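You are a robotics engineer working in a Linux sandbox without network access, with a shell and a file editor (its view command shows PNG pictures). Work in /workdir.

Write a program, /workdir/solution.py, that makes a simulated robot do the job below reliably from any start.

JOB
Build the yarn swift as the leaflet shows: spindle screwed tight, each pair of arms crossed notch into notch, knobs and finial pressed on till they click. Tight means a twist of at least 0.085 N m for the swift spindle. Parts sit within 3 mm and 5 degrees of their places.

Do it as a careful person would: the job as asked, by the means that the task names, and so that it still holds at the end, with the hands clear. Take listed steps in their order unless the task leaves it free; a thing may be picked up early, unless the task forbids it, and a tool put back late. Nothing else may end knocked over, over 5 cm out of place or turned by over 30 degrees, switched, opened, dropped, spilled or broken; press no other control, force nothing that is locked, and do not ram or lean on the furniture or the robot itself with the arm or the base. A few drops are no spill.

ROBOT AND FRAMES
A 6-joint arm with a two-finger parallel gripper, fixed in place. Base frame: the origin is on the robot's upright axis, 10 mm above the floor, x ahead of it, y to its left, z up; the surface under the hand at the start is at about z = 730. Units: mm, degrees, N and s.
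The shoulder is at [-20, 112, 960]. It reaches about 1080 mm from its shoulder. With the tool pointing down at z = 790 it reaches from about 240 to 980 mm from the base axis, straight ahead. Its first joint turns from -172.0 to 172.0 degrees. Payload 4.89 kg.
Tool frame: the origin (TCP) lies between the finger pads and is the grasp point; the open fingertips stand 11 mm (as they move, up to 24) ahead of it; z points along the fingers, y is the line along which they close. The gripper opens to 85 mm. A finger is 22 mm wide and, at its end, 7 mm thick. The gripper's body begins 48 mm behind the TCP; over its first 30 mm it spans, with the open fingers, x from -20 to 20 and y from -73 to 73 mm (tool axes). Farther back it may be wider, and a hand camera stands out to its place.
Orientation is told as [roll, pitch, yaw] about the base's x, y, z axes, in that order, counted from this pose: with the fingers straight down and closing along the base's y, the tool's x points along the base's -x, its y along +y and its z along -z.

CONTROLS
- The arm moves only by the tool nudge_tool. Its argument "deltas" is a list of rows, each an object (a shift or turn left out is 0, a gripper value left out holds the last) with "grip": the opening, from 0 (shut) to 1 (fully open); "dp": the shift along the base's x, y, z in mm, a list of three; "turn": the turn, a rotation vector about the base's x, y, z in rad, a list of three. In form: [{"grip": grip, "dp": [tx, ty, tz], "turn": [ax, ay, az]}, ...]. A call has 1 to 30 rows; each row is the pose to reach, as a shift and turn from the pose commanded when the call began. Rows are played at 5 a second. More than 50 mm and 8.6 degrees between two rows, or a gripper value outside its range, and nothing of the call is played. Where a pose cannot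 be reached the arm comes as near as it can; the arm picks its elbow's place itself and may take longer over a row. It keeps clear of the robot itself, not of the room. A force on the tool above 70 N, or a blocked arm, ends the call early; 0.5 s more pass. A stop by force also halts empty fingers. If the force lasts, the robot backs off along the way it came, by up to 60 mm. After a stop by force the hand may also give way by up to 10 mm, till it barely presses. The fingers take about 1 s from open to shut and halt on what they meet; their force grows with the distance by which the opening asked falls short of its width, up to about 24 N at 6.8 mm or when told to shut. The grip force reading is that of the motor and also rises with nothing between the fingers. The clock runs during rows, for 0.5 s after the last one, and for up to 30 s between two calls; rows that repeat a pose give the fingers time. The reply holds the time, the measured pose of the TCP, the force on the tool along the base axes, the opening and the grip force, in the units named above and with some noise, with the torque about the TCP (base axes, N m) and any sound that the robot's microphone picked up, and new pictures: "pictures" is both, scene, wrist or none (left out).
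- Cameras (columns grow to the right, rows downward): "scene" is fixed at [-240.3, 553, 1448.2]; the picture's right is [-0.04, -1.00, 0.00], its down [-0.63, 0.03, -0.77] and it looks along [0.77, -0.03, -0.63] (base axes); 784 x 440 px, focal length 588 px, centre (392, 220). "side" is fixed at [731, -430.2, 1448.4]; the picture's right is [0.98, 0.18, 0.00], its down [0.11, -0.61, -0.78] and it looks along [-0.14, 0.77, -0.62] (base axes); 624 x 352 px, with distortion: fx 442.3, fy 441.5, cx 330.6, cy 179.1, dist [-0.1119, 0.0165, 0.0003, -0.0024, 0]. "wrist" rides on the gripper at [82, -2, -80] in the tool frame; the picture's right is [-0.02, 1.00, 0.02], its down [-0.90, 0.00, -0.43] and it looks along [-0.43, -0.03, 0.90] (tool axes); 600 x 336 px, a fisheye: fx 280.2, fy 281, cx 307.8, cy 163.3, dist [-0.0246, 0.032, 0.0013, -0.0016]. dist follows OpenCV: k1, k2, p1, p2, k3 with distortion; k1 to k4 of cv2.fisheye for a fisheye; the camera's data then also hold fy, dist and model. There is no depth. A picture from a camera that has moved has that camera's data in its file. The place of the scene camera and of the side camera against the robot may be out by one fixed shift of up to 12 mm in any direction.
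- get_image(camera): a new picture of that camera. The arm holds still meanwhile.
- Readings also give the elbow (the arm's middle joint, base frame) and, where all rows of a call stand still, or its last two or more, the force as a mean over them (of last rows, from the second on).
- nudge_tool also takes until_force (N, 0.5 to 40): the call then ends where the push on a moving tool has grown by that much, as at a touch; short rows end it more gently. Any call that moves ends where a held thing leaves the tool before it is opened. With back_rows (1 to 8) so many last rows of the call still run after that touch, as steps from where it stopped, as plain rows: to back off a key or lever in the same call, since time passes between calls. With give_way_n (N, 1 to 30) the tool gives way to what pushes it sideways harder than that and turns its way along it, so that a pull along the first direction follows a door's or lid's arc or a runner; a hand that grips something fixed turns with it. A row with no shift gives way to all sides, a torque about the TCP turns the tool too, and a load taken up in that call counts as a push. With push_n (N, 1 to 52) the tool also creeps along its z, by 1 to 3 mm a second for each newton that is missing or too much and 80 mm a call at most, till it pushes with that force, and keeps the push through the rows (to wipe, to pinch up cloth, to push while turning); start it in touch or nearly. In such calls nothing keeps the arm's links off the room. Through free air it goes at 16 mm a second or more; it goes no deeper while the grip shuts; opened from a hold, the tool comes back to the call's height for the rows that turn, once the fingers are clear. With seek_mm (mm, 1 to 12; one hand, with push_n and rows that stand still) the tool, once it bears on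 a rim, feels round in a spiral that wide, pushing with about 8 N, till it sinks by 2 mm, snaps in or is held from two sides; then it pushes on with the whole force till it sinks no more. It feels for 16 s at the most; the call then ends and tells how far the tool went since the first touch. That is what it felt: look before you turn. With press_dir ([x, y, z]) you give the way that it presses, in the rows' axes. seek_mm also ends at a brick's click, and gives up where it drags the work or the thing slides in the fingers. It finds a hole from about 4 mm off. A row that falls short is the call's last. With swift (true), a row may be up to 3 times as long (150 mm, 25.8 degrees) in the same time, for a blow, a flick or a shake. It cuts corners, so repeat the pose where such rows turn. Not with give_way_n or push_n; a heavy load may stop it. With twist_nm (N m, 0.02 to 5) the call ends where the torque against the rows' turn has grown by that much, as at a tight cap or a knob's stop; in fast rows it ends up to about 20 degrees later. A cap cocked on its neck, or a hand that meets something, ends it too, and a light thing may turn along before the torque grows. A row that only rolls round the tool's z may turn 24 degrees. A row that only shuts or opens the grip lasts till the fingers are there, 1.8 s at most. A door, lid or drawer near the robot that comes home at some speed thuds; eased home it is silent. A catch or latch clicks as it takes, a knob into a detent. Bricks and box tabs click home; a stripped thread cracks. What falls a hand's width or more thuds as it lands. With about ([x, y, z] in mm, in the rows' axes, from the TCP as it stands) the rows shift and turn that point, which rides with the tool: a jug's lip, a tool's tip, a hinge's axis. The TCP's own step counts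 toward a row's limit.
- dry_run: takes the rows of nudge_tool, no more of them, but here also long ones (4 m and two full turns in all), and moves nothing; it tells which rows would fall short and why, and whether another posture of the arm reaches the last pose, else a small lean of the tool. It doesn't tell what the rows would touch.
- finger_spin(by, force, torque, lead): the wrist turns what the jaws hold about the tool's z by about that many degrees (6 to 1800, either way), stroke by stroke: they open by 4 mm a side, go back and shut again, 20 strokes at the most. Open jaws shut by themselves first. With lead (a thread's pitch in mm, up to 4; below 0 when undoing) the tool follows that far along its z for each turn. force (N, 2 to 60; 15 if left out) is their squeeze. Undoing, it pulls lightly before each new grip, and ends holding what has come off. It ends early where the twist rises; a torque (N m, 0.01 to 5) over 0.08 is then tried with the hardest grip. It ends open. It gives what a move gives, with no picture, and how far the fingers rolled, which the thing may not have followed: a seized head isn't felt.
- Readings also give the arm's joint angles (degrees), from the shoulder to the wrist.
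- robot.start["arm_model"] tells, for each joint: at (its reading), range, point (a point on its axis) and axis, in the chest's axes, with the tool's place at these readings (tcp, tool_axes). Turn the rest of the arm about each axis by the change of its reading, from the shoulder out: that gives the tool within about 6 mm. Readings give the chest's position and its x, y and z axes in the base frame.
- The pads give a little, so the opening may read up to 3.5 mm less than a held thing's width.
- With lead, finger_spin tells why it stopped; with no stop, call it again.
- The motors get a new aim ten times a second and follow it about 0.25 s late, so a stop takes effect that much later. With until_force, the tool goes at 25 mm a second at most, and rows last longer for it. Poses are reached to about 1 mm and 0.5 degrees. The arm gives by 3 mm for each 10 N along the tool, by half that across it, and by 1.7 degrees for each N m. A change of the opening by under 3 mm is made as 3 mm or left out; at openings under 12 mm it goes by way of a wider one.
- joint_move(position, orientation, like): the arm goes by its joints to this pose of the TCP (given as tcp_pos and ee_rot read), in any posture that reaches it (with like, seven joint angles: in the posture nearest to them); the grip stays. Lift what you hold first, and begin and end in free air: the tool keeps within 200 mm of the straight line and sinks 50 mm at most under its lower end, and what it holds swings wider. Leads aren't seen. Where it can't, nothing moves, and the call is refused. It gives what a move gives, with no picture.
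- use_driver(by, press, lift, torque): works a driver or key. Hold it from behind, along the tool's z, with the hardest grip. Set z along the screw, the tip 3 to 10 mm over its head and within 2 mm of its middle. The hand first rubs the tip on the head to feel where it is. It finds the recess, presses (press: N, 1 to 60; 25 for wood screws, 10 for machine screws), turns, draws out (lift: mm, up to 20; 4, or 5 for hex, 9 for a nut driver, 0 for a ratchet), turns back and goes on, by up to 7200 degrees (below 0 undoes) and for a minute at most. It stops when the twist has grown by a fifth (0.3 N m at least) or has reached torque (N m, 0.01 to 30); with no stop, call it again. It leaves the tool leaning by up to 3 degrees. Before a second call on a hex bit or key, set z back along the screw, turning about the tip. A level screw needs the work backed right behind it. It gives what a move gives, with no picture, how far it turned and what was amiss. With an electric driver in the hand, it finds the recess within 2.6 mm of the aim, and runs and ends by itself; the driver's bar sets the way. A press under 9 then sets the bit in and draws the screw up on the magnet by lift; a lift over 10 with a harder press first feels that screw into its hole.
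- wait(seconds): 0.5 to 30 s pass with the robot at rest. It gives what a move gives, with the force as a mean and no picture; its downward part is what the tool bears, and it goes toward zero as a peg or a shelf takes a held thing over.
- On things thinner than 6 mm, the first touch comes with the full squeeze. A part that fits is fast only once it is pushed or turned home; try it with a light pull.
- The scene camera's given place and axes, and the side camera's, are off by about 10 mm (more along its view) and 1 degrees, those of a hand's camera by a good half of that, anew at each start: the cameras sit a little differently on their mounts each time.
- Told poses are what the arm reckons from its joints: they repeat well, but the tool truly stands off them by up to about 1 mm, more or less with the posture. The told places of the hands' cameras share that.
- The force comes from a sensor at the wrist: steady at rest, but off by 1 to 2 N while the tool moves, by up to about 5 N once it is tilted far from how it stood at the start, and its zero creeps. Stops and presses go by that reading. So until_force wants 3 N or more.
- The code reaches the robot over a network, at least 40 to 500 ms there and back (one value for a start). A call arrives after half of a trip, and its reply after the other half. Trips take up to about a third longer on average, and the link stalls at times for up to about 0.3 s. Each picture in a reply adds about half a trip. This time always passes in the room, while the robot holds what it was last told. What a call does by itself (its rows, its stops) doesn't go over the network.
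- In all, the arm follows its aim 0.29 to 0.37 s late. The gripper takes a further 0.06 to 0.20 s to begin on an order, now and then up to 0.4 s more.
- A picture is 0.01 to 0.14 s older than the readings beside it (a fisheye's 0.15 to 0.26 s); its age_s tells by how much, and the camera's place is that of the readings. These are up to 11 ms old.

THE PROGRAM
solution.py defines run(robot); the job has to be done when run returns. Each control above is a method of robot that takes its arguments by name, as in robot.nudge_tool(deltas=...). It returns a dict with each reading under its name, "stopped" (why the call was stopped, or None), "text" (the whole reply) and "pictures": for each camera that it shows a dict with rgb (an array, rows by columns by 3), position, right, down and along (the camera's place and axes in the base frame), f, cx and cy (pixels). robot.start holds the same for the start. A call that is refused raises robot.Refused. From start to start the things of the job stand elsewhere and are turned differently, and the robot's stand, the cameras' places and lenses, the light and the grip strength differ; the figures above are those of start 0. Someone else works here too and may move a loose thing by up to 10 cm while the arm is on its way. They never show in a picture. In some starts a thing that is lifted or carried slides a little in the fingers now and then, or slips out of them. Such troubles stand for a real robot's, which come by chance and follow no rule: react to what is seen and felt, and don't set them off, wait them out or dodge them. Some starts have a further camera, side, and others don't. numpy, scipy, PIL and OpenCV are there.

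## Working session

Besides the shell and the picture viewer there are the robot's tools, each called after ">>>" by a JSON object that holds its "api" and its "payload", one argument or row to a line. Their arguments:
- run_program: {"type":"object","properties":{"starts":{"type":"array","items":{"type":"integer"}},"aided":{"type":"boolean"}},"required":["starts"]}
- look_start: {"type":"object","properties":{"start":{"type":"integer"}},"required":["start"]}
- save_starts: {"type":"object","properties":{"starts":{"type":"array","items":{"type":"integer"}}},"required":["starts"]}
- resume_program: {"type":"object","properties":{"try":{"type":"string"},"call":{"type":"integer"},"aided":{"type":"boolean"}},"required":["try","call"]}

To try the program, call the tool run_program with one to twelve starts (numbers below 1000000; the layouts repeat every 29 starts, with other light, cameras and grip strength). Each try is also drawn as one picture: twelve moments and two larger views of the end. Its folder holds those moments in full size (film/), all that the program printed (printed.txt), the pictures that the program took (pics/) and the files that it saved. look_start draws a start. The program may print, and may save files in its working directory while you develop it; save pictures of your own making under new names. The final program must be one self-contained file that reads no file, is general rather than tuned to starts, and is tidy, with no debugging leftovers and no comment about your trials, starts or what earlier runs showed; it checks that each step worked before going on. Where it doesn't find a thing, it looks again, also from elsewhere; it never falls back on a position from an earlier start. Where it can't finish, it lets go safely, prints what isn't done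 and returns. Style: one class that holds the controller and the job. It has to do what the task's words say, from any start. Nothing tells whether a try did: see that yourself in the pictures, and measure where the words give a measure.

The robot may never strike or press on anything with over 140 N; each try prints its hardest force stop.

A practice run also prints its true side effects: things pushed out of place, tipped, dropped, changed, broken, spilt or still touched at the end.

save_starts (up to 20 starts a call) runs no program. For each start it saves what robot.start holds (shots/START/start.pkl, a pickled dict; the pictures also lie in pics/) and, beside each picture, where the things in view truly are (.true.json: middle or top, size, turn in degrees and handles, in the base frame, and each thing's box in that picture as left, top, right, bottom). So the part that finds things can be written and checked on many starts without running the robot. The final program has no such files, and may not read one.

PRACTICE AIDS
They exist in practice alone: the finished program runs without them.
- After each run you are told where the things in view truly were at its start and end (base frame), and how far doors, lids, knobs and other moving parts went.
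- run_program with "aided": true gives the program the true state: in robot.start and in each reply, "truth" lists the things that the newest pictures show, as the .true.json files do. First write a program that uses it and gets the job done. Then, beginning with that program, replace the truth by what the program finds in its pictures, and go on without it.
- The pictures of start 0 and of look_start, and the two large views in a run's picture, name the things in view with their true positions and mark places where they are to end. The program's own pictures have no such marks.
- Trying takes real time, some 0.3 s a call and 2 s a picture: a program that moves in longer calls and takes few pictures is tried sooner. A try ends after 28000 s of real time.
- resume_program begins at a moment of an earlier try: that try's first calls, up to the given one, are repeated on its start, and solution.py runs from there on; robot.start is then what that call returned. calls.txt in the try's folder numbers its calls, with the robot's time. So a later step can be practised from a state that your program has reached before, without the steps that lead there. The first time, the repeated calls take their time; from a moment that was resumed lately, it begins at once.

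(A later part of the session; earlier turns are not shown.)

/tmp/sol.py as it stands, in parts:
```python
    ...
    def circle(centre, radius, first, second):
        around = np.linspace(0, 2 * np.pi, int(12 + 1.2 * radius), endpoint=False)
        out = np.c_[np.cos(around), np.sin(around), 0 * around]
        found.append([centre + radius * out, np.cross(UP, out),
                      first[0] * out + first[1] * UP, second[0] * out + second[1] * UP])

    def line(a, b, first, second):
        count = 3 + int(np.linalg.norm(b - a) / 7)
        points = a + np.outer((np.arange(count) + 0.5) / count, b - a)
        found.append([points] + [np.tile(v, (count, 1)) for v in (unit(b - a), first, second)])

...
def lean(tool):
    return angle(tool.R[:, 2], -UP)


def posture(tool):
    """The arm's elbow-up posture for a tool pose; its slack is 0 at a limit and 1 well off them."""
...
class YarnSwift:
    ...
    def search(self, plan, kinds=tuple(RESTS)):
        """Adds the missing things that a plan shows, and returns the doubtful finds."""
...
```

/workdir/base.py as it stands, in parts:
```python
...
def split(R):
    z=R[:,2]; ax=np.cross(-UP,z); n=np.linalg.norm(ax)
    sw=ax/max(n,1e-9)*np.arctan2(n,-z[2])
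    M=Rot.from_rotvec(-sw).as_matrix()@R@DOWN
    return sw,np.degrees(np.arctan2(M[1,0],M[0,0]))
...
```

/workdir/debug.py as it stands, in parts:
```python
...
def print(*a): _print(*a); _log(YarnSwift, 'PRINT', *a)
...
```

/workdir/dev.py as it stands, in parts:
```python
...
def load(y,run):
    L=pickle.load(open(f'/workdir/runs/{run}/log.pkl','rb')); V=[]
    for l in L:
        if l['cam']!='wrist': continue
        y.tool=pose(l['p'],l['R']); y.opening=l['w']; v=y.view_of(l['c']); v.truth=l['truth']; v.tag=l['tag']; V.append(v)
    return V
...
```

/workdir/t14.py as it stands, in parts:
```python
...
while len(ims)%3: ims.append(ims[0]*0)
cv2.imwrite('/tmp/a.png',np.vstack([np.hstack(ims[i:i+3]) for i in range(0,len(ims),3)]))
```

```bash
cd /workdir && cat > t12.py <<'EOF'
from t6 import *
import collections
D=pickle.load(open('runs/028_start86/dry.pkl','rb'))
print(collections.Counter(re.sub(r'[-\d.,]+ ?','',t)[:130] for P,t in D).most_common(8))
F=[];Yb=[]
for P,t in D:
    m=re.search(r'would fall short: row ([\d, ]+)',t); bad=[int(x) for x in m.group(1).replace(',',' ').split()] if m else []
    if 'REFUSED' in t or 1 in bad: continue
    for i,p in enumerate(P):
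        if bad and i+1>bad[0]: break
        a=posture(p); cam=p.p+p.R@[85,0,-90]
        F.append([*p.p,*cam,*a.limbs[0][0],a.roll,a.pan,a.slack,lean(p)]); Yb.append(i+1 in bad)
F=np.array(F);Yb=np.array(Yb); print(len(F),Yb.sum(),(Yb&(F[:,11]>-.05)).sum())
import matplotlib; matplotlib.use('Agg'); import matplotlib.pyplot as plt
fig,A=plt.subplots(2,3,figsize=(16,9))
for k,n in enumerate(('tcp','cam','centre')):
    for m,c,s in ((~Yb,'g',2),(Yb,'r',12)):
        A[0,k].scatter(np.hypot(F[m,3*k],F[m,3*k+1]),F[m,3*k+2],s,c); A[0,k].set_title(n)
        A[1,k].scatter(F[m,3*k],F[m,3*k+1],s,c); A[1,k].set_aspect(1)
plt.tight_layout(); plt.savefig('/tmp/a.png',dpi=80)
EOF
python3 t12.py
```

```text
[('every row is in reach', 327), ("would fall short: row (row : the arm would meet the robot's body; short by mm and degrees; no clear posture reaches the last pose ", 81), ("would fall short: row (row : the arm would meet the robot's body; short by mm and degrees; another posture of the arm reaches the ", 10), ('would fall short: row (row : joint at its end (is at the shoulder); short by mm and degrees; another posture of the arm reaches th', 2)]
9235 91 86Traceback (most recent call last):
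  File "/workdir/t12.py", line 14, in <module>
    import matplotlib; matplotlib.use('Agg'); import matplotlib.pyplot as plt
    ^^^^^^^^^^^^^^^^^
ModuleNotFoundError: No module named 'matplotlib'
```

View /tmp/a.png

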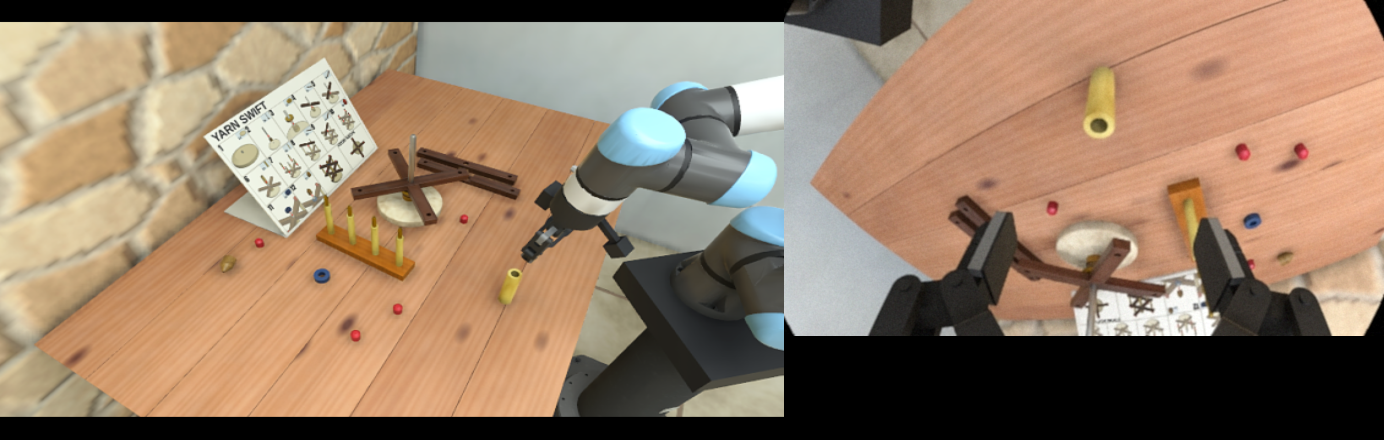

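```bash
cd /workdir && sed -i '/^import matplotlib/,$d' t12.py && cat >> t12.py <<'EOF'
def plot(x,y,n):
    im=np.full((450,520,3),255,np.uint8); x0,y0=np.floor(x.min()/100)*100,np.floor(y.min()/100)*100
    for g in range(0,800,100):
        cv2.line(im,(int(g*.7),0),(int(g*.7),450),(220,)*3); cv2.line(im,(0,449-int(g*.7)),(520,449-int(g*.7)),(220,)*3)
        cv2.putText(im,'%d'%(x0+g),(int(g*.7),445),0,.35,(0,0,0)); cv2.putText(im,'%d'%(y0+g),(0,435-int(g*.7)+10),0,.35,(0,0,0))
    for m,c,s in ((~Yb,(0,160,0),1),(Yb,(0,0,255),3)):
        for a,b in zip(x[m],y[m]): cv2.circle(im,(int((a-x0)*.7),449-int((b-y0)*.7)),s,c,-1)
    cv2.putText(im,n,(200,15),0,.6,(0,0,0)); return im
cv2.imwrite('/tmp/a.png',np.hstack([np.vstack([plot(np.hypot(F[:,3*k],F[:,3*k+1]),F[:,3*k+2],n),plot(F[:,3*k],F[:,3*k+1],n)]) for k,n in enumerate(('tcp','cam','centre'))]))
EOF
python3 t12.py | tail -1
```

```text
9235 91 86
```

View /tmp/a.png

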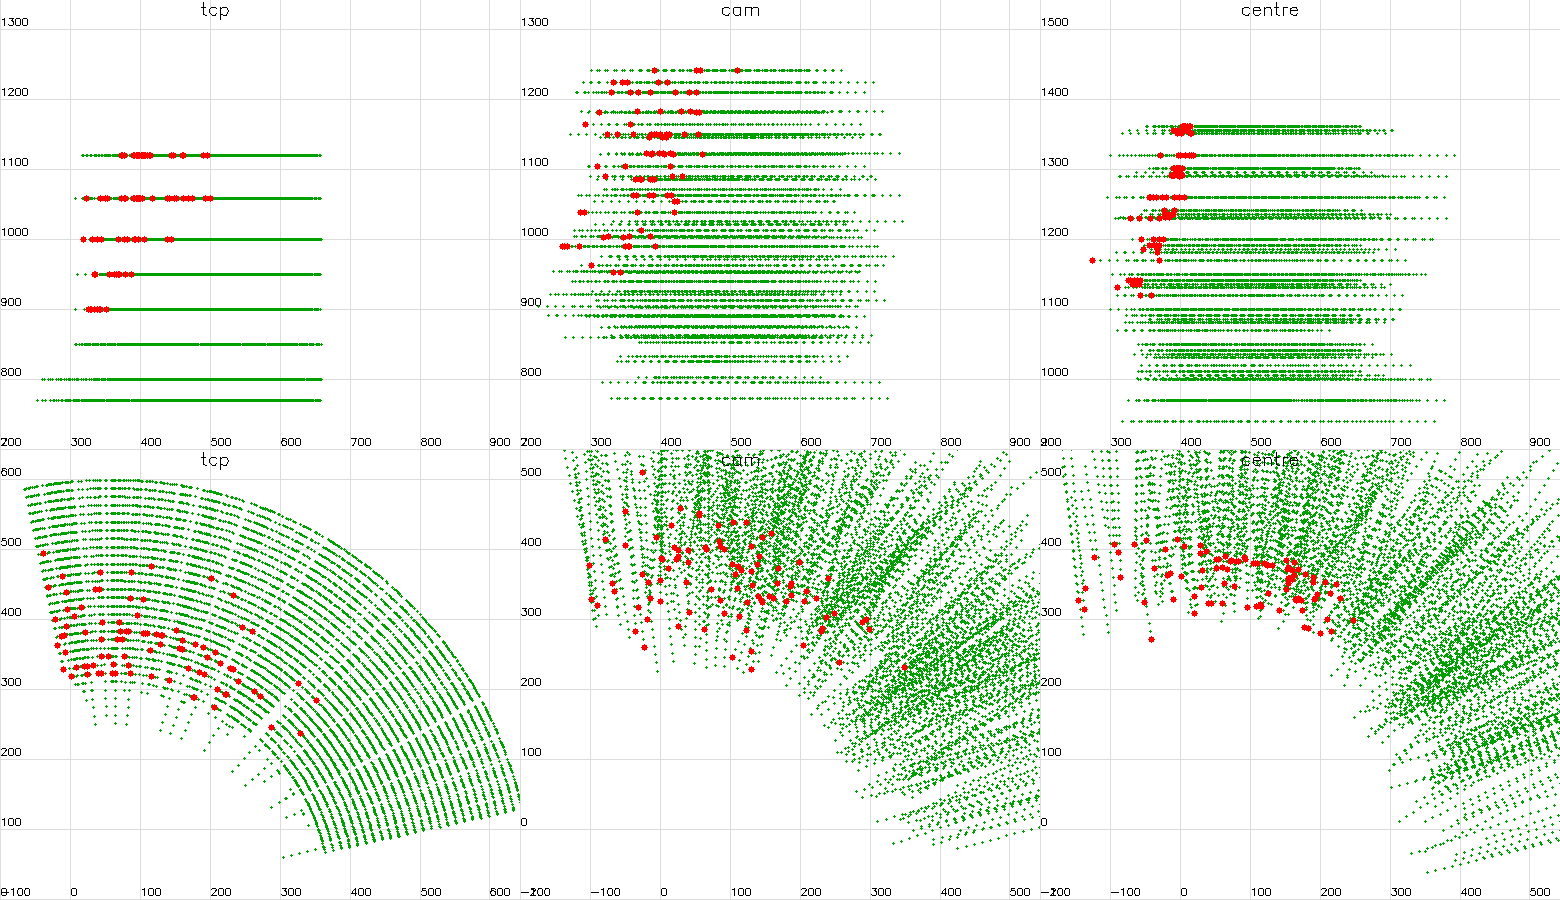

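```bash
cd /workdir && wc -l src/*.py && cat mk.py
```

```text
   97 src/a_head.py
  281 src/b_shapes.py
  214 src/c_kin.py
  101 src/d_motion.py
  258 src/e_vision.py
  120 src/f_find.py
  217 src/g_plan.py
  144 src/h_track.py
  393 src/i_job.py
  159 src/j_prop.py
   47 src/k_run.py
 2031 total
import glob,sys,re,pickle
src=''.join(open(f).read() for f in sorted(glob.glob('/workdir/src/[a-z]_*.py')))
if sys.argv[1:2]==['final']:
    src=re.sub(r'(?m)^ *self\.log\(.*\n','',src)
else:
    src+=open('/workdir/debug.py').read()
    if len(sys.argv)>2:
        call=int(sys.argv[2]); src+='RESUME=%r\nRESUME_CALL=%d\n'%(pickle.load(open(f'/workdir/runs/{sys.argv[1]}/log.pkl','rb'))[1][call],call)
    else: src+='RESUME=None\n'
open('/workdir/solution.py','w').write(src); compile(src,'solution.py','exec'); print(src.count('\n'),'lines')
```

```bash
cd /workdir && cat src/a_head.py src/b_shapes.py src/c_kin.py
```

```text
"""Builds the yarn swift from the parts that lie on the table.

Lengths are in mm, forces in N, and angles in degrees unless they belong to a rotation vector.
"""
import itertools
import re
from functools import lru_cache, partial
from types import SimpleNamespace as Record

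import cv2
import numpy as np
from scipy import fft, ndimage
from scipy.spatial.transform import Rotation

X, Y, UP = np.eye(3)
TOOL_DOWN = np.diag([-1.0, 1.0, -1.0])

# Round parts at scale 1, as (radius, height) from the underside round to the top.
PROFILES = {
    "foot": [(0, 0), (79.6, 0), (79.6, 21), (58, 32), (4, 33), (4, 45.5), (3, 46.7), (0, 46.7)],
    "spindle": [(0, 15), (4.2, 15), (4.2, 0), (18.6, 0), (18.6, 14), (15.6, 14), (15.6, 30),
                (6.9, 30), (6.9, 195.5), (4.2, 200.4), (0, 200.4)],
    "ring": [(7.6, 0), (24.9, 0), (24.9, 8), (7.6, 8)],
    "collar": [(7.6, 0), (16.9, 0), (16.9, 12), (7.6, 12)],
    "sleeve": [(7.7, 0), (13.4, 0), (13.4, 100), (7.7, 100)],
    "stave": [(0, 0), (2.5, 0), (4.4, 4), (4.4, 15), (7.4, 15), (7.4, 115), (4.4, 115),
              (4.4, 140), (2.2, 145.3), (0, 145.3)],
    "knob": [(0, 14), (5, 14), (5, 0), (9.3, 0), (9.3, 16), (5, 21), (0, 21)],
    "finial": [(0, 14), (7, 14), (7, 0), (14, 0), (14, 21), (3, 38), (0, 38)],
}
ARM = Record(half=139.6, side=13.9, high=18.0, notch=15.0, bore=7.7, hole=5.0, reach=121.8)
RACK = Record(half=114.6, side=25.0, high=19.8)
LEAFLET = Record(half=211.0, side=150.0, high=1.0, lean=59.0)
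BOXES = {"arm": ARM, "rack": RACK, "leaflet": LEAFLET}

# The ways a thing can rest on the table, as a turn from its upright pose; the usual ones first.
RESTS = {
    "foot": [(X, 0)],
    "rack": [(X, 0)],
    "arm": [(X, 0), (X, 180), (X, 90)],
    "spindle": [(Y, 93.8), (X, 0)],
    "sleeve": [(X, 0), (Y, 90)],
    "stave": [(Y, 90)],
    "ring": [(X, 0)],
    "collar": [(X, 0), (Y, 90)],
    "knob": [(X, 0), (Y, 90), (X, 180), (Y, 130.7)],
    "finial": [(Y, 90), (X, 0), (Y, 122.9)],
}
# Where parts stand along the rack, and how high: collar and finial are stacked on it as a prop.
RACKED = {"stave": ((-90, -30, 30, 90), 4.7), "collar": ((-90, 90), 19.8), "finial": ((-90, 90), 31.8)}
PROP_REACH = 131.0
COUNTS = {kind: 4 if kind in ("arm", "stave", "knob") else 1 for kind in RESTS}

# Round parts: the width that is held, the fingertips' height on it as it stands, and their heights as it lies.
HOLDS = {"spindle": (13.8, 160, 50, 75, 100), "sleeve": (26.4, 81, 42, 70, 18), "stave": (14.8, 90, 62, 90, 30),
         "ring": (49.4, 1.6, 1.6), "collar": (34, 1.6, 1.6), "knob": (18.6, 2.2, 2.2), "finial": (28, 2, 2)}

# The leaflet's steps. A part's underside ends at the height "seat" over the table, after it has
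# gone over or into something at the height "entry"; "quarter" counts the ends of the cross.
STEPS = [Record(kind=kind, seat=seat, entry=entry, quarter=quarter, label=label)
         for kind, seat, entry, quarters, label in (
             ("spindle", 35.2, 46.7, [0], "spindle screwed tight"),
             ("ring", 65.2, 235.6, [0], "bearing ring"),
             ("arm", 73.2, 235.6, [0, 1], "lower arm"),
             ("sleeve", 91.2, 235.6, [0], "sleeve"),
             ("stave", 76.2, 91.2, [0, 2, 1, 3], "stave"),
             ("arm", 191.2, 235.6, [0, 1], "upper arm"),
             ("knob", 209.9, 221.5, [0, 2, 1, 3], "knob"),
             ("collar", 209.2, 235.6, [0], "collar"),
             ("finial", 223.0, 235.6, [0], "finial pressed on"))
         for quarter in quarters]
THREAD = Record(length=8.0, lead=1.25, torque=0.125)
PRESS = Record(force=45.0, sink=8.5)

# How far a fit may stray from its first guess: three shifts and three turns.
FLAT = (20, 20, 0.5, 0.2, 0.2, 20)
LOOSE = (20, 20, 8, 10, 10, 20)
SEATED = (1, 1, 0.5, 1, 1, 5)

# Brightness and two colour differences from red, green and blue.
OPPONENT = np.array([[1 / 3, 1.7, 0.7], [1 / 3, -1.7, 0.7], [1 / 3, 0, -1.4]], np.float32)
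# A part's tint: the first of two colour channels exceeds the second by at least this factor.
TINTS = {"knob": (0, 1, 1.7), "collar": (2, 0, 1.0), "ring": (0, 2, 1.5), "finial": (0, 2, 1.5),
         "sleeve": (0, 2, 1.3), "stave": (0, 2, 1.3)}

# The arm: where its first joint stands, and the lengths of its links.
LINKS = Record(base=np.array([60.0, 0.0, 960.0]), upper=425.0, fore=392.0,
               aside=134.0, wrist=100.0, hand=242.0)
FULL_OPENING = 85.0
PLAN_STEP = 2.0
TABLE_HEIGHT = 740.0
GIVE = 0.3
CRUISE = 120.0
TRAVEL_MARGIN = 18.0
RELEASE = 12.0
NOTHING = np.inf, None
Setback = RuntimeError


def unit(v):
    return v / np.maximum(np.linalg.norm(v, axis=-1, keepdims=True), 1e-9)


def cross(a, b):
    return np.array([a[1] * b[2] - a[2] * b[1], a[2] * b[0] - a[0] * b[2], a[0] * b[1] - a[1] * b[0]])


def turn(axis, degrees):
    return cv2.Rodrigues(np.asarray(axis, float) * np.radians(degrees))[0]


def twist(vector):
    return cv2.Rodrigues(np.array(vector, float))[0]


def twist_of(matrix):
    return Rotation.from_matrix(matrix).as_rotvec()


def swing(a, b):
    """The smallest rotation that takes the direction a to the direction b."""
    axis = cross(a, b)
    return twist(unit(axis) * np.arctan2(np.linalg.norm(axis), a @ b))


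def angle(a, b):
    return np.degrees(np.arctan2(np.linalg.norm(cross(a, b)), a @ b))


def heading(v):
    return np.degrees(np.arctan2(v[1], v[0]))


def wrap(degrees, period=360.0):
    return (degrees + period / 2) % period - period / 2


def apart(a, b):
    return np.linalg.norm((np.asarray(a)[..., :2] - np.asarray(b)[..., :2]), axis=-1)


def pose(p, R):
    return Record(p=np.array(p, float), R=R)


def compose(a, b):
    return pose(a.p + a.R @ b.p, a.R @ b.R)


def inverse(a):
    return pose(-a.R.T @ a.p, a.R.T)


def moved(thing, to):
    """A copy of a thing, or of a pose, at another pose."""
    return Record(**{**vars(thing), "p": to.p, "R": to.R})


def shifted(thing, step):
    return moved(thing, pose(thing.p + step, thing.R))


def spun(thing, rotation, pivot):
    return moved(thing, pose(pivot + rotation @ (thing.p - pivot), rotation @ thing.R))


def world(thing, points):
    return thing.p + thing.scale * np.asarray(points) @ thing.R.T


def local(thing, points):
    return (points - thing.p) @ thing.R / thing.scale


def middle(thing):
    return world(thing, bounds(thing.kind).mean(0))


def extent(thing):
    """The radius of a ball round the thing."""
    return thing.scale * np.linalg.norm(np.ptp(bounds(thing.kind), axis=0)) / 2


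def holes(arm):
    return world(arm, [[way * ARM.reach, 0, ARM.high / 2] for way in (1, -1)])


def upright(thing):
    return abs(thing.R[2, 2]) > 0.9


def merit(thing):
    return thing.score


def best_of(fits):
    best = max(fits, key=merit, default=None)
    if best is None:
        raise Setback("the pictures show nothing of the shape that is looked for")
    return best


def certain(thing):
    return thing.shown > 30 and thing.score > (0.33 if thing.kind == "spindle" else 0.45)


def refuted(thing):
    return thing.shown > 40 and thing.score < (0.22 if thing.kind in ("spindle", "finial") else 0.33)


def lowest(thing):
    return world(thing, creases(thing.kind)[0])[:, 2].min()


@lru_cache(None)
def bounds(kind):
    if kind in PROFILES:
        radius, high = np.max(PROFILES[kind], axis=0)
        return np.array([[-radius, -radius, 0], [radius, radius, high]], float)
    box = BOXES[kind]
    return np.array([[-box.half, -box.side, 0], [box.half, box.side, box.high]])


@lru_cache(None)
def section(kind):
    """Signed distance to a round part's profile, four cells to the mm, with 4 mm of border."""
    radius, _, high = bounds(kind)[1]
    solid = np.zeros((int(4 * high) + 33, int(4 * radius) + 17), np.uint8)
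    cv2.fillPoly(solid, [np.round(4 * (np.array(PROFILES[kind]) + [0, 4])).astype(np.int32)], 1)
    return (ndimage.distance_transform_edt(1 - solid) - ndimage.distance_transform_edt(solid)) / 4


def box_gap(cloud, boxes):
    """How near a cloud, which is a row each of x, y and z, comes to some boxes; up to 30 mm."""
    boxes = np.float32(boxes).reshape(-1, 2, 3, 1)
    low, high = boxes[:, 0], boxes[:, 1]
    cloud = cloud.compress(((cloud > low.min(0) - 30) & (cloud < high.max(0) + 30)).all(0), 1)
    over = np.maximum(low - cloud, cloud - high)
    gaps = np.sqrt((np.maximum(over, 0) ** 2).sum(1)) + np.minimum(over.max(1), 0)
    return float(gaps.min(initial=30))


def cloud_of(things):
    return np.float32(np.vstack([np.zeros((0, 3))] + [world(t, skin(t.kind)) for t in things])).T.copy()


def seen_from(frame, cloud):
    return np.float32(frame.R.T) @ (cloud - np.float32(frame.p)[:, None])


def gap_to(thing, cloud):
    return box_gap(seen_from(thing, cloud), thing.scale * bounds(thing.kind))


def inside(kind, points, depth):
    """Which points, given in the part's own frame, lie that deep in its material."""
    x, y, z = np.abs(points[..., 0]), points[..., 1], points[..., 2]
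    if kind in PROFILES:
        field = section(kind)
        rows = np.clip(4 * z + 16.5, 0, field.shape[0] - 1).astype(int)
        cols = np.minimum(4 * np.hypot(x, y) + 0.5, field.shape[1] - 1).astype(int)
        return field[rows, cols] < -depth
    half, side, high = bounds(kind)[1] - depth
    solid = (x < half) & (np.abs(y) < side) & (z < high) & (z > depth)
    if kind == "arm":
        solid &= (x > ARM.notch + depth) | (z < ARM.high / 2 - depth)
        solid &= np.hypot(x, y) > ARM.bore + depth
        solid &= np.hypot(x - ARM.reach, y) > ARM.hole + depth
    return solid


@lru_cache(None)
def creases(kind):
    """Points on a part's sharp edges, with the edge's direction and its two faces' normals."""
    found = []

    def circle(centre, radius, first, second):
        around = np.linspace(0, 2 * np.pi, int(12 + 1.2 * radius), endpoint=False)
        out = np.c_[np.cos(around), np.sin(around), 0 * around]
        found.append([centre + radius * out, np.cross(UP, out),
                      first[0] * out + first[1] * UP, second[0] * out + second[1] * UP])

    def line(a, b, first, second):
        count = 3 + int(np.linalg.norm(b - a) / 7)
        points = a + np.outer((np.arange(count) + 0.5) / count, b - a)
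        found.append([points] + [np.tile(v, (count, 1)) for v in (unit(b - a), first, second)])

    def corners(polygon):
        polygon = np.array(polygon, float)
        ahead = np.roll(polygon, -1, axis=0)
        normals = unit(ahead - polygon)[:, ::-1] * [1, -1]
        return zip(polygon, ahead, np.roll(normals, 1, axis=0), normals)

    if kind in PROFILES:
        for (radius, high), _, before, after in corners(PROFILES[kind]):
            if radius > 0:
                circle(high * UP, radius, before, after)
        return np.concatenate(found, axis=1)
    half, side, high = bounds(kind)[1]
    polygon = [(-half, high), (-half, 0), (half, 0), (half, high)]
    if kind == "arm":
        polygon += [(ARM.notch, high), (ARM.notch, high / 2),
                    (-ARM.notch, high / 2), (-ARM.notch, high)]
        for x, radius, top in ((0, ARM.bore, high / 2), (ARM.reach, ARM.hole, high),
                               (-ARM.reach, ARM.hole, high)):
            circle(x * X, radius, (-1, 0), (0, -1))
            circle(x * X + top * UP, radius, (-1, 0), (0, 1))
    for corner in corners(polygon):
        a, b, before, after = (v[0] * X + v[1] * UP for v in corner)
        line(a - side * Y, a + side * Y, before, after)
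        for way in (Y, -Y):
            line(a + side * way, b + side * way, after, way)
    return np.concatenate(found, axis=1)


def contour(kind, eye):
    """Edges that face an eye in the part's frame: points, directions, and outward normals.

    The normal is zero where the part lies on both sides of the edge.
    """
    points, along, first, second = creases(kind)
    sight = unit(eye - points)
    a, b = (first * sight).sum(1), (second * sight).sum(1)
    rim = a * b < 0
    fold = (np.minimum(a, b) > 0.2) & ((first * second).sum(1) < 0.5)
    keep = rim | fold
    found = [[points[keep], along[keep], (unit(first + second) * rim[:, None])[keep]]]
    profile = np.array(PROFILES.get(kind, []), float)
    for (r0, h0), (r1, h1) in zip(profile[:-1], profile[1:]):
        if h1 <= h0:
            continue
        cosine = (r0 + (r1 - r0) * (eye[2] - h0) / (h1 - h0)) / max(np.hypot(*eye[:2]), 1e-6)
        if abs(cosine) >= 1:
            continue
        count = 1 + int(min((h1 - h0) / 1.7, 8 + (h1 - h0) / 8))
        share = (np.arange(count) + 0.5) / count
        for way in (1, -1):
            around = np.arctan2(eye[1], eye[0]) + way * np.arccos(cosine)
            out = np.array([np.cos(around), np.sin(around), 0])
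            run = (r1 - r0) * out + (h1 - h0) * UP
            found.append([r0 * out + h0 * UP + np.outer(share, run), np.tile(unit(run), (count, 1)),
                          np.tile(unit((h1 - h0) * out - (r1 - r0) * UP), (count, 1))])
    return np.concatenate(found, axis=1)


def screened(kind, points, eye):
    """Which points the part hides from the eye, all in the part's frame."""
    low, high = bounds(kind)
    ray = eye - points + 1e-9
    a, b = (low - points) / ray, (high - points) / ray
    enter = np.maximum(np.minimum(a, b).max(1), 0)
    leave = np.minimum(np.maximum(a, b).min(1), 1)
    hit = enter < leave
    if hit.any():
        steps = enter[hit, None] + (leave - enter)[hit, None] * np.linspace(0.02, 0.98, 25) ** 1.5
        marched = points[hit, None] + steps[..., None] * ray[hit, None]
        hit[hit] = inside(kind, marched, 0.45).any(1)
    return hit


@lru_cache(None)
def skin(kind):
    """Points spread over a part's surface."""
    if kind in BOXES:
        low, high = bounds(kind)
        step = {"arm": 7, "rack": 10, "leaflet": 14}[kind]
        axes = [np.linspace(a, b, int((b - a) / step) + 2) for a, b in zip(low, high)]
        points = np.stack(np.meshgrid(*axes), -1).reshape(-1, 3)
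        outer = (np.abs(points) == high).any(1)
        return points[outer]
    rings = []
    profile = np.array(PROFILES[kind], float)
    step = 9 if kind == "foot" else 5
    for a, b in zip(profile[:-1], profile[1:]):
        for radius, high in np.linspace(a, b, int(np.linalg.norm(b - a) / 9) + 2):
            around = np.linspace(0, 2 * np.pi, int(2 * np.pi * radius / step) + 3, endpoint=False)
            rings.append(np.c_[radius * np.cos(around), radius * np.sin(around), high + 0 * around])
    return np.unique(np.concatenate(rings).round(2), axis=0)


def bearing(p):
    return heading(p - LINKS.base)


def polar(degrees, radius, z):
    """A point by its bearing and distance from the arm's first joint."""
    return np.append((LINKS.base + turn(UP, degrees) @ X * radius)[:2], z)


def tool_axes(yaw, pitch=0.0, roll=0.0):
    """The tool's axes; the camera trails the yaw, and a pitch over 0 swings it upward."""
    return turn(UP, yaw) @ turn(X, roll) @ turn(Y, pitch) @ TOOL_DOWN


def lean(tool):
    return angle(tool.R[:, 2], -UP)


def posture(tool):
    """The arm's elbow-up posture for a tool pose; its slack is 0 at a limit and 1 well off them."""
    z = tool.R[:, 2]
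    centre = tool.p - LINKS.hand * z
    radius = apart(centre, LINKS.base)
    pan = bearing(centre) - np.degrees(np.arcsin(min(LINKS.aside / radius, 1)))
    ahead, aside, _ = turn(UP, pan).T
    link = unit(cross(z, aside))
    knee = centre - LINKS.wrist * link
    wrist = knee - LINKS.aside * aside
    out, up = (wrist - LINKS.base) @ ahead, wrist[2] - LINKS.base[2]
    upper, fore = LINKS.upper, LINKS.fore
    cosine = (out ** 2 + up ** 2 - upper ** 2 - fore ** 2) / (2 * upper * fore)
    bend = np.arccos(np.clip(cosine, -1, 1))
    lift = np.arctan2(out, up) - np.arctan2(fore * np.sin(bend), upper + fore * cosine)
    elbow = LINKS.base + upper * (np.sin(lift) * ahead + np.cos(lift) * UP)
    roll = np.degrees(np.arctan2(link @ tool.R[:, 1], cross(link, z) @ tool.R[:, 1]))
    slack = min((radius - 270) / 60, (out - 150) / 60, (0.9 - abs(z @ aside)) / 0.15,
                (0.985 - cosine) / 0.11, (cosine + 0.8) / 0.1,
                (168 - abs(roll)) / 30, (165 - abs(pan)) / 10,
                (apart(tool.p, LINKS.base) - min(tool.p[2] - 540, 320)) / 40, 1)
    limbs = [(centre, knee - 25 * link, 58), (knee, wrist - 20 * aside, 62), (wrist, elbow, 62)]
    return Record(pan=pan, roll=roll, slack=slack, limbs=limbs)


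def strain(tool):
    """A cost for how awkward a tool pose is; infinite if the arm can't take it."""
    tilt = lean(tool)
    if tilt > 62:
        return np.inf
    arm = posture(tool)
    return 0.7 * (tilt / 45) ** 2 + 1 - arm.slack + abs(arm.roll) / 500 if arm.slack > 0 else np.inf


def station(tool):
    """A tool pose as bearing, radius, height, yaw and two leans, which blend into smooth paths."""
    arm, toward = posture(tool), bearing(tool.p)
    tilt = swing(-UP, tool.R[:, 2])
    yaw = heading((tilt.T @ tool.R @ TOOL_DOWN)[:, 0])
    yaw = arm.pan - arm.roll + wrap(yaw - arm.pan + arm.roll)
    leans = turn(UP, -toward) @ twist_of(tilt)
    return np.array([toward, apart(tool.p, LINKS.base), tool.p[2], yaw, *leans[:2]])


def span(a, b):
    """The way between two stations, in mm and in degrees."""
    change = b - a
    way = np.linalg.norm([np.radians(change[0]) * max(a[1], b[1]), change[1], change[2]])
    sweep = abs(change[0]) * max(np.linalg.norm(a[4:]), np.linalg.norm(b[4:]))
    return way, abs(change[3]) + sweep + np.degrees(np.linalg.norm(change[4:]))


def curve(a, b, step, degrees):
    """Tool poses from one station to another."""
    way, rotation = span(a, b)
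    for at in np.linspace(a, b, int(max(way / step, rotation / degrees)) + 2)[1:]:
        tilt = twist(turn(UP, at[0]) @ [at[4], at[5], 0])
        yield pose(polar(*at[:3]), tilt @ tool_axes(at[3]))


def straight(a, b, step):
    """Poses along the line from one pose to another."""
    rotation = twist_of(b.R @ a.R.T)
    count = int(max(np.linalg.norm(b.p - a.p) / step, np.degrees(np.linalg.norm(rotation)) / 4)) + 1
    shares = np.arange(1, count + 1) / count
    return [pose(a.p + share * (b.p - a.p), twist(share * rotation) @ a.R) for share in shares]


def fingertip(opening):
    """How far the fingertips stand ahead of the TCP."""
    return np.interp(opening, [0, 20, 40, 50, 60, 73, 85], [24.1, 24.1, 22.5, 21.1, 19.0, 15.6, 11.0])


@lru_cache(200)
def hand_boxes(opening):
    """Boxes in the tool's frame that cover the hand's half at y > 0; the finger comes first."""
    y, z = opening / 2, fingertip(opening)
    return np.array([
        [(-11, y, z - 38), (11, y + 7.5, z)],
        [(-9, y, z - 42), (9, y + 14, z - 8)],
        [(-15, y, z - 60), (15, y + 28, z - 36)],
        [(-19, min(y, 12), z - 80), (19, min(y + 48, 75), z - 50)],
        [(-20, -1, -100), (20, min(62 + y / 2.5, 75), -47)],
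        [(-53, -1, -125), (70, 28, -82)],
        [(60, -1, -118), (106, 22, -68)],
        [(-42, -1, -300), (42, 40, -98)],
    ], float)


@lru_cache(200)
def hand_corners(opening):
    corners = np.array([list(itertools.product(*box.T)) for box in hand_boxes(opening)])
    return np.stack([corners, corners * [1, -1, 1]], 1)


def hand_gap(tool, opening, cloud):
    cloud = seen_from(tool, cloud)
    cloud[1] = np.abs(cloud[1])
    return box_gap(cloud, hand_boxes(opening))


def twins(thing):
    """The poses in which a thing looks the same as in its own."""
    if thing.kind in BOXES:
        return [thing, moved(thing, pose(thing.p, thing.R @ turn(UP, 180)))]
    level = thing.R @ turn(UP, heading(thing.R[2]))
    found = [moved(thing, pose(thing.p, level @ turn(UP, spin))) for spin in range(0, 360, 12)]
    if thing.kind == "sleeve":
        found += [spun(twin, turn(twin.R[:, 1], 180), middle(twin)) for twin in found]
    return found


def grasps(thing):
    """The ways to hold a thing: a cost, and the tool's pose in the thing's frame with the width.

    A bite is a cost, the tool's slant, and how far the fingertips reach past the thing's axis.
    """
    size = thing.scale * np.ptp(bounds(thing.kind), axis=0)
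    frame = pose(np.zeros(3), np.eye(3))
    bites = [(slant / 40, slant, 11 + min(slant, 30) / 8) for slant in (0, 12, 24, 34, 39, 45)]
    if thing.kind in BOXES:
        axes = max((turn(X, roll) for roll in (0, 90, 180, 270)), key=lambda q: thing.R[2] @ q[:, 2])
        _, width, high = np.abs(size @ axes)
        frame = pose((size[2] * UP - high * axes[:, 2]) / 2, axes)
        holds = [(far / 80 + shallow, way * far, low) for far in (34, 50, 68, 85) for way in (1, -1)
                 for shallow, low in enumerate((2, high - 7.5))]
    else:
        width, standing, *lying = thing.scale * np.array(HOLDS[thing.kind])
        holds = [(0, 0, standing)]
        bites += [(2.5, slant, 7) for slant in (34, 39, 45)]
        if thing.R[2, 2] < 0.9:
            holds = [(0.7 * rank, 0, low) for rank, low in enumerate(lying)]
            bites = [(((12 - depth) / 7) ** 2, slant, depth)
                     for slant in (38, 46, 54, 72, 90, 110, 135) for depth in (12, 9, 6, 4)]
        elif thing.kind == "spindle":
            bites = bites[:1]
    tips = np.array([[-11, 0, fingertip(width)], [11, 0, fingertip(width)]])
    for (cost, along, low), (further, slant, depth), way in itertools.product(holds, bites, (1, -1)):
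        axes = tool_axes(0, -way * slant)
        corners = tips @ axes.T
        place = [along + way * (depth - (way * corners[:, 0]).max()), 0, low - corners[:, 2].min()]
        grasp = compose(frame, pose(place, axes))
        grasp.width = width
        if slant or way > 0:
            yield cost + further, grasp


def centred(held):
    """A thing in the tool's frame as the closing pads leave it: square to them and midway."""
    pad = np.array([0, 0, 12.0])
    axis = held.R[:, 0 if held.kind == "arm" else 2]
    pivot = middle(held) + axis * (axis @ (pad - middle(held)))
    held = spun(held, swing(axis, unit(axis * [1, 0, 1])), pivot)
    if held.kind == "arm":
        face = held.R[:, np.abs(held.R[1]).argmax()]
        held = spun(held, swing(face, np.sign(face[1]) * Y), pivot)
    return shifted(held, -pivot * Y)


def cheapest(options, judge):
    """The cheapest of (cost, option) pairs; judge gives an option's further cost and its outcome."""
    best = np.inf, None
    for cost, option in sorted(options, key=lambda pair: pair[0]):
        if cost >= best[0] - 0.05:
            break
        further, outcome = judge(option)
        if cost + further < best[0]:
            best = cost + further, outcome
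    return best


def fingertips_at(point):
    """The cost and the pose that bring the fingertips down on a point; their edge, if the tool leans."""
    poses = [pose(point - axes @ [10 * bool(pitch), 0, fingertip(0)], axes)
             for pitch in (0, -12, -28) for axes in [tool_axes(bearing(point), pitch)]]
    return cheapest([(lean(tool) / 5, tool) for tool in poses], lambda tool: (strain(shifted(tool, 35 * UP)), tool))


def project(view, points):
    """Pixels of points in a fisheye picture."""
    q = (points - view.p) @ view.R
    off = np.hypot(q[..., 0], q[..., 1]) + 1e-9
    theta = np.arctan2(off, q[..., 2])
    square = np.minimum(theta, 1.3) ** 2
    k, lens = view.lens["dist"], view.lens
    stretch = theta * (1 + square * (k[0] + square * (k[1] + square * (k[2] + square * k[3])))) / off
    return np.stack([lens["cx"] + lens["f"] * stretch * q[..., 0],
                     lens["cy"] + lens["fy"] * stretch * q[..., 1]], -1)


def sample(image, pixels):
    flat = pixels.ndim == 2
    values = cv2.remap(image, np.float32(pixels[None] if flat else pixels), None, cv2.INTER_LINEAR)
    return values[0] if flat else values
```

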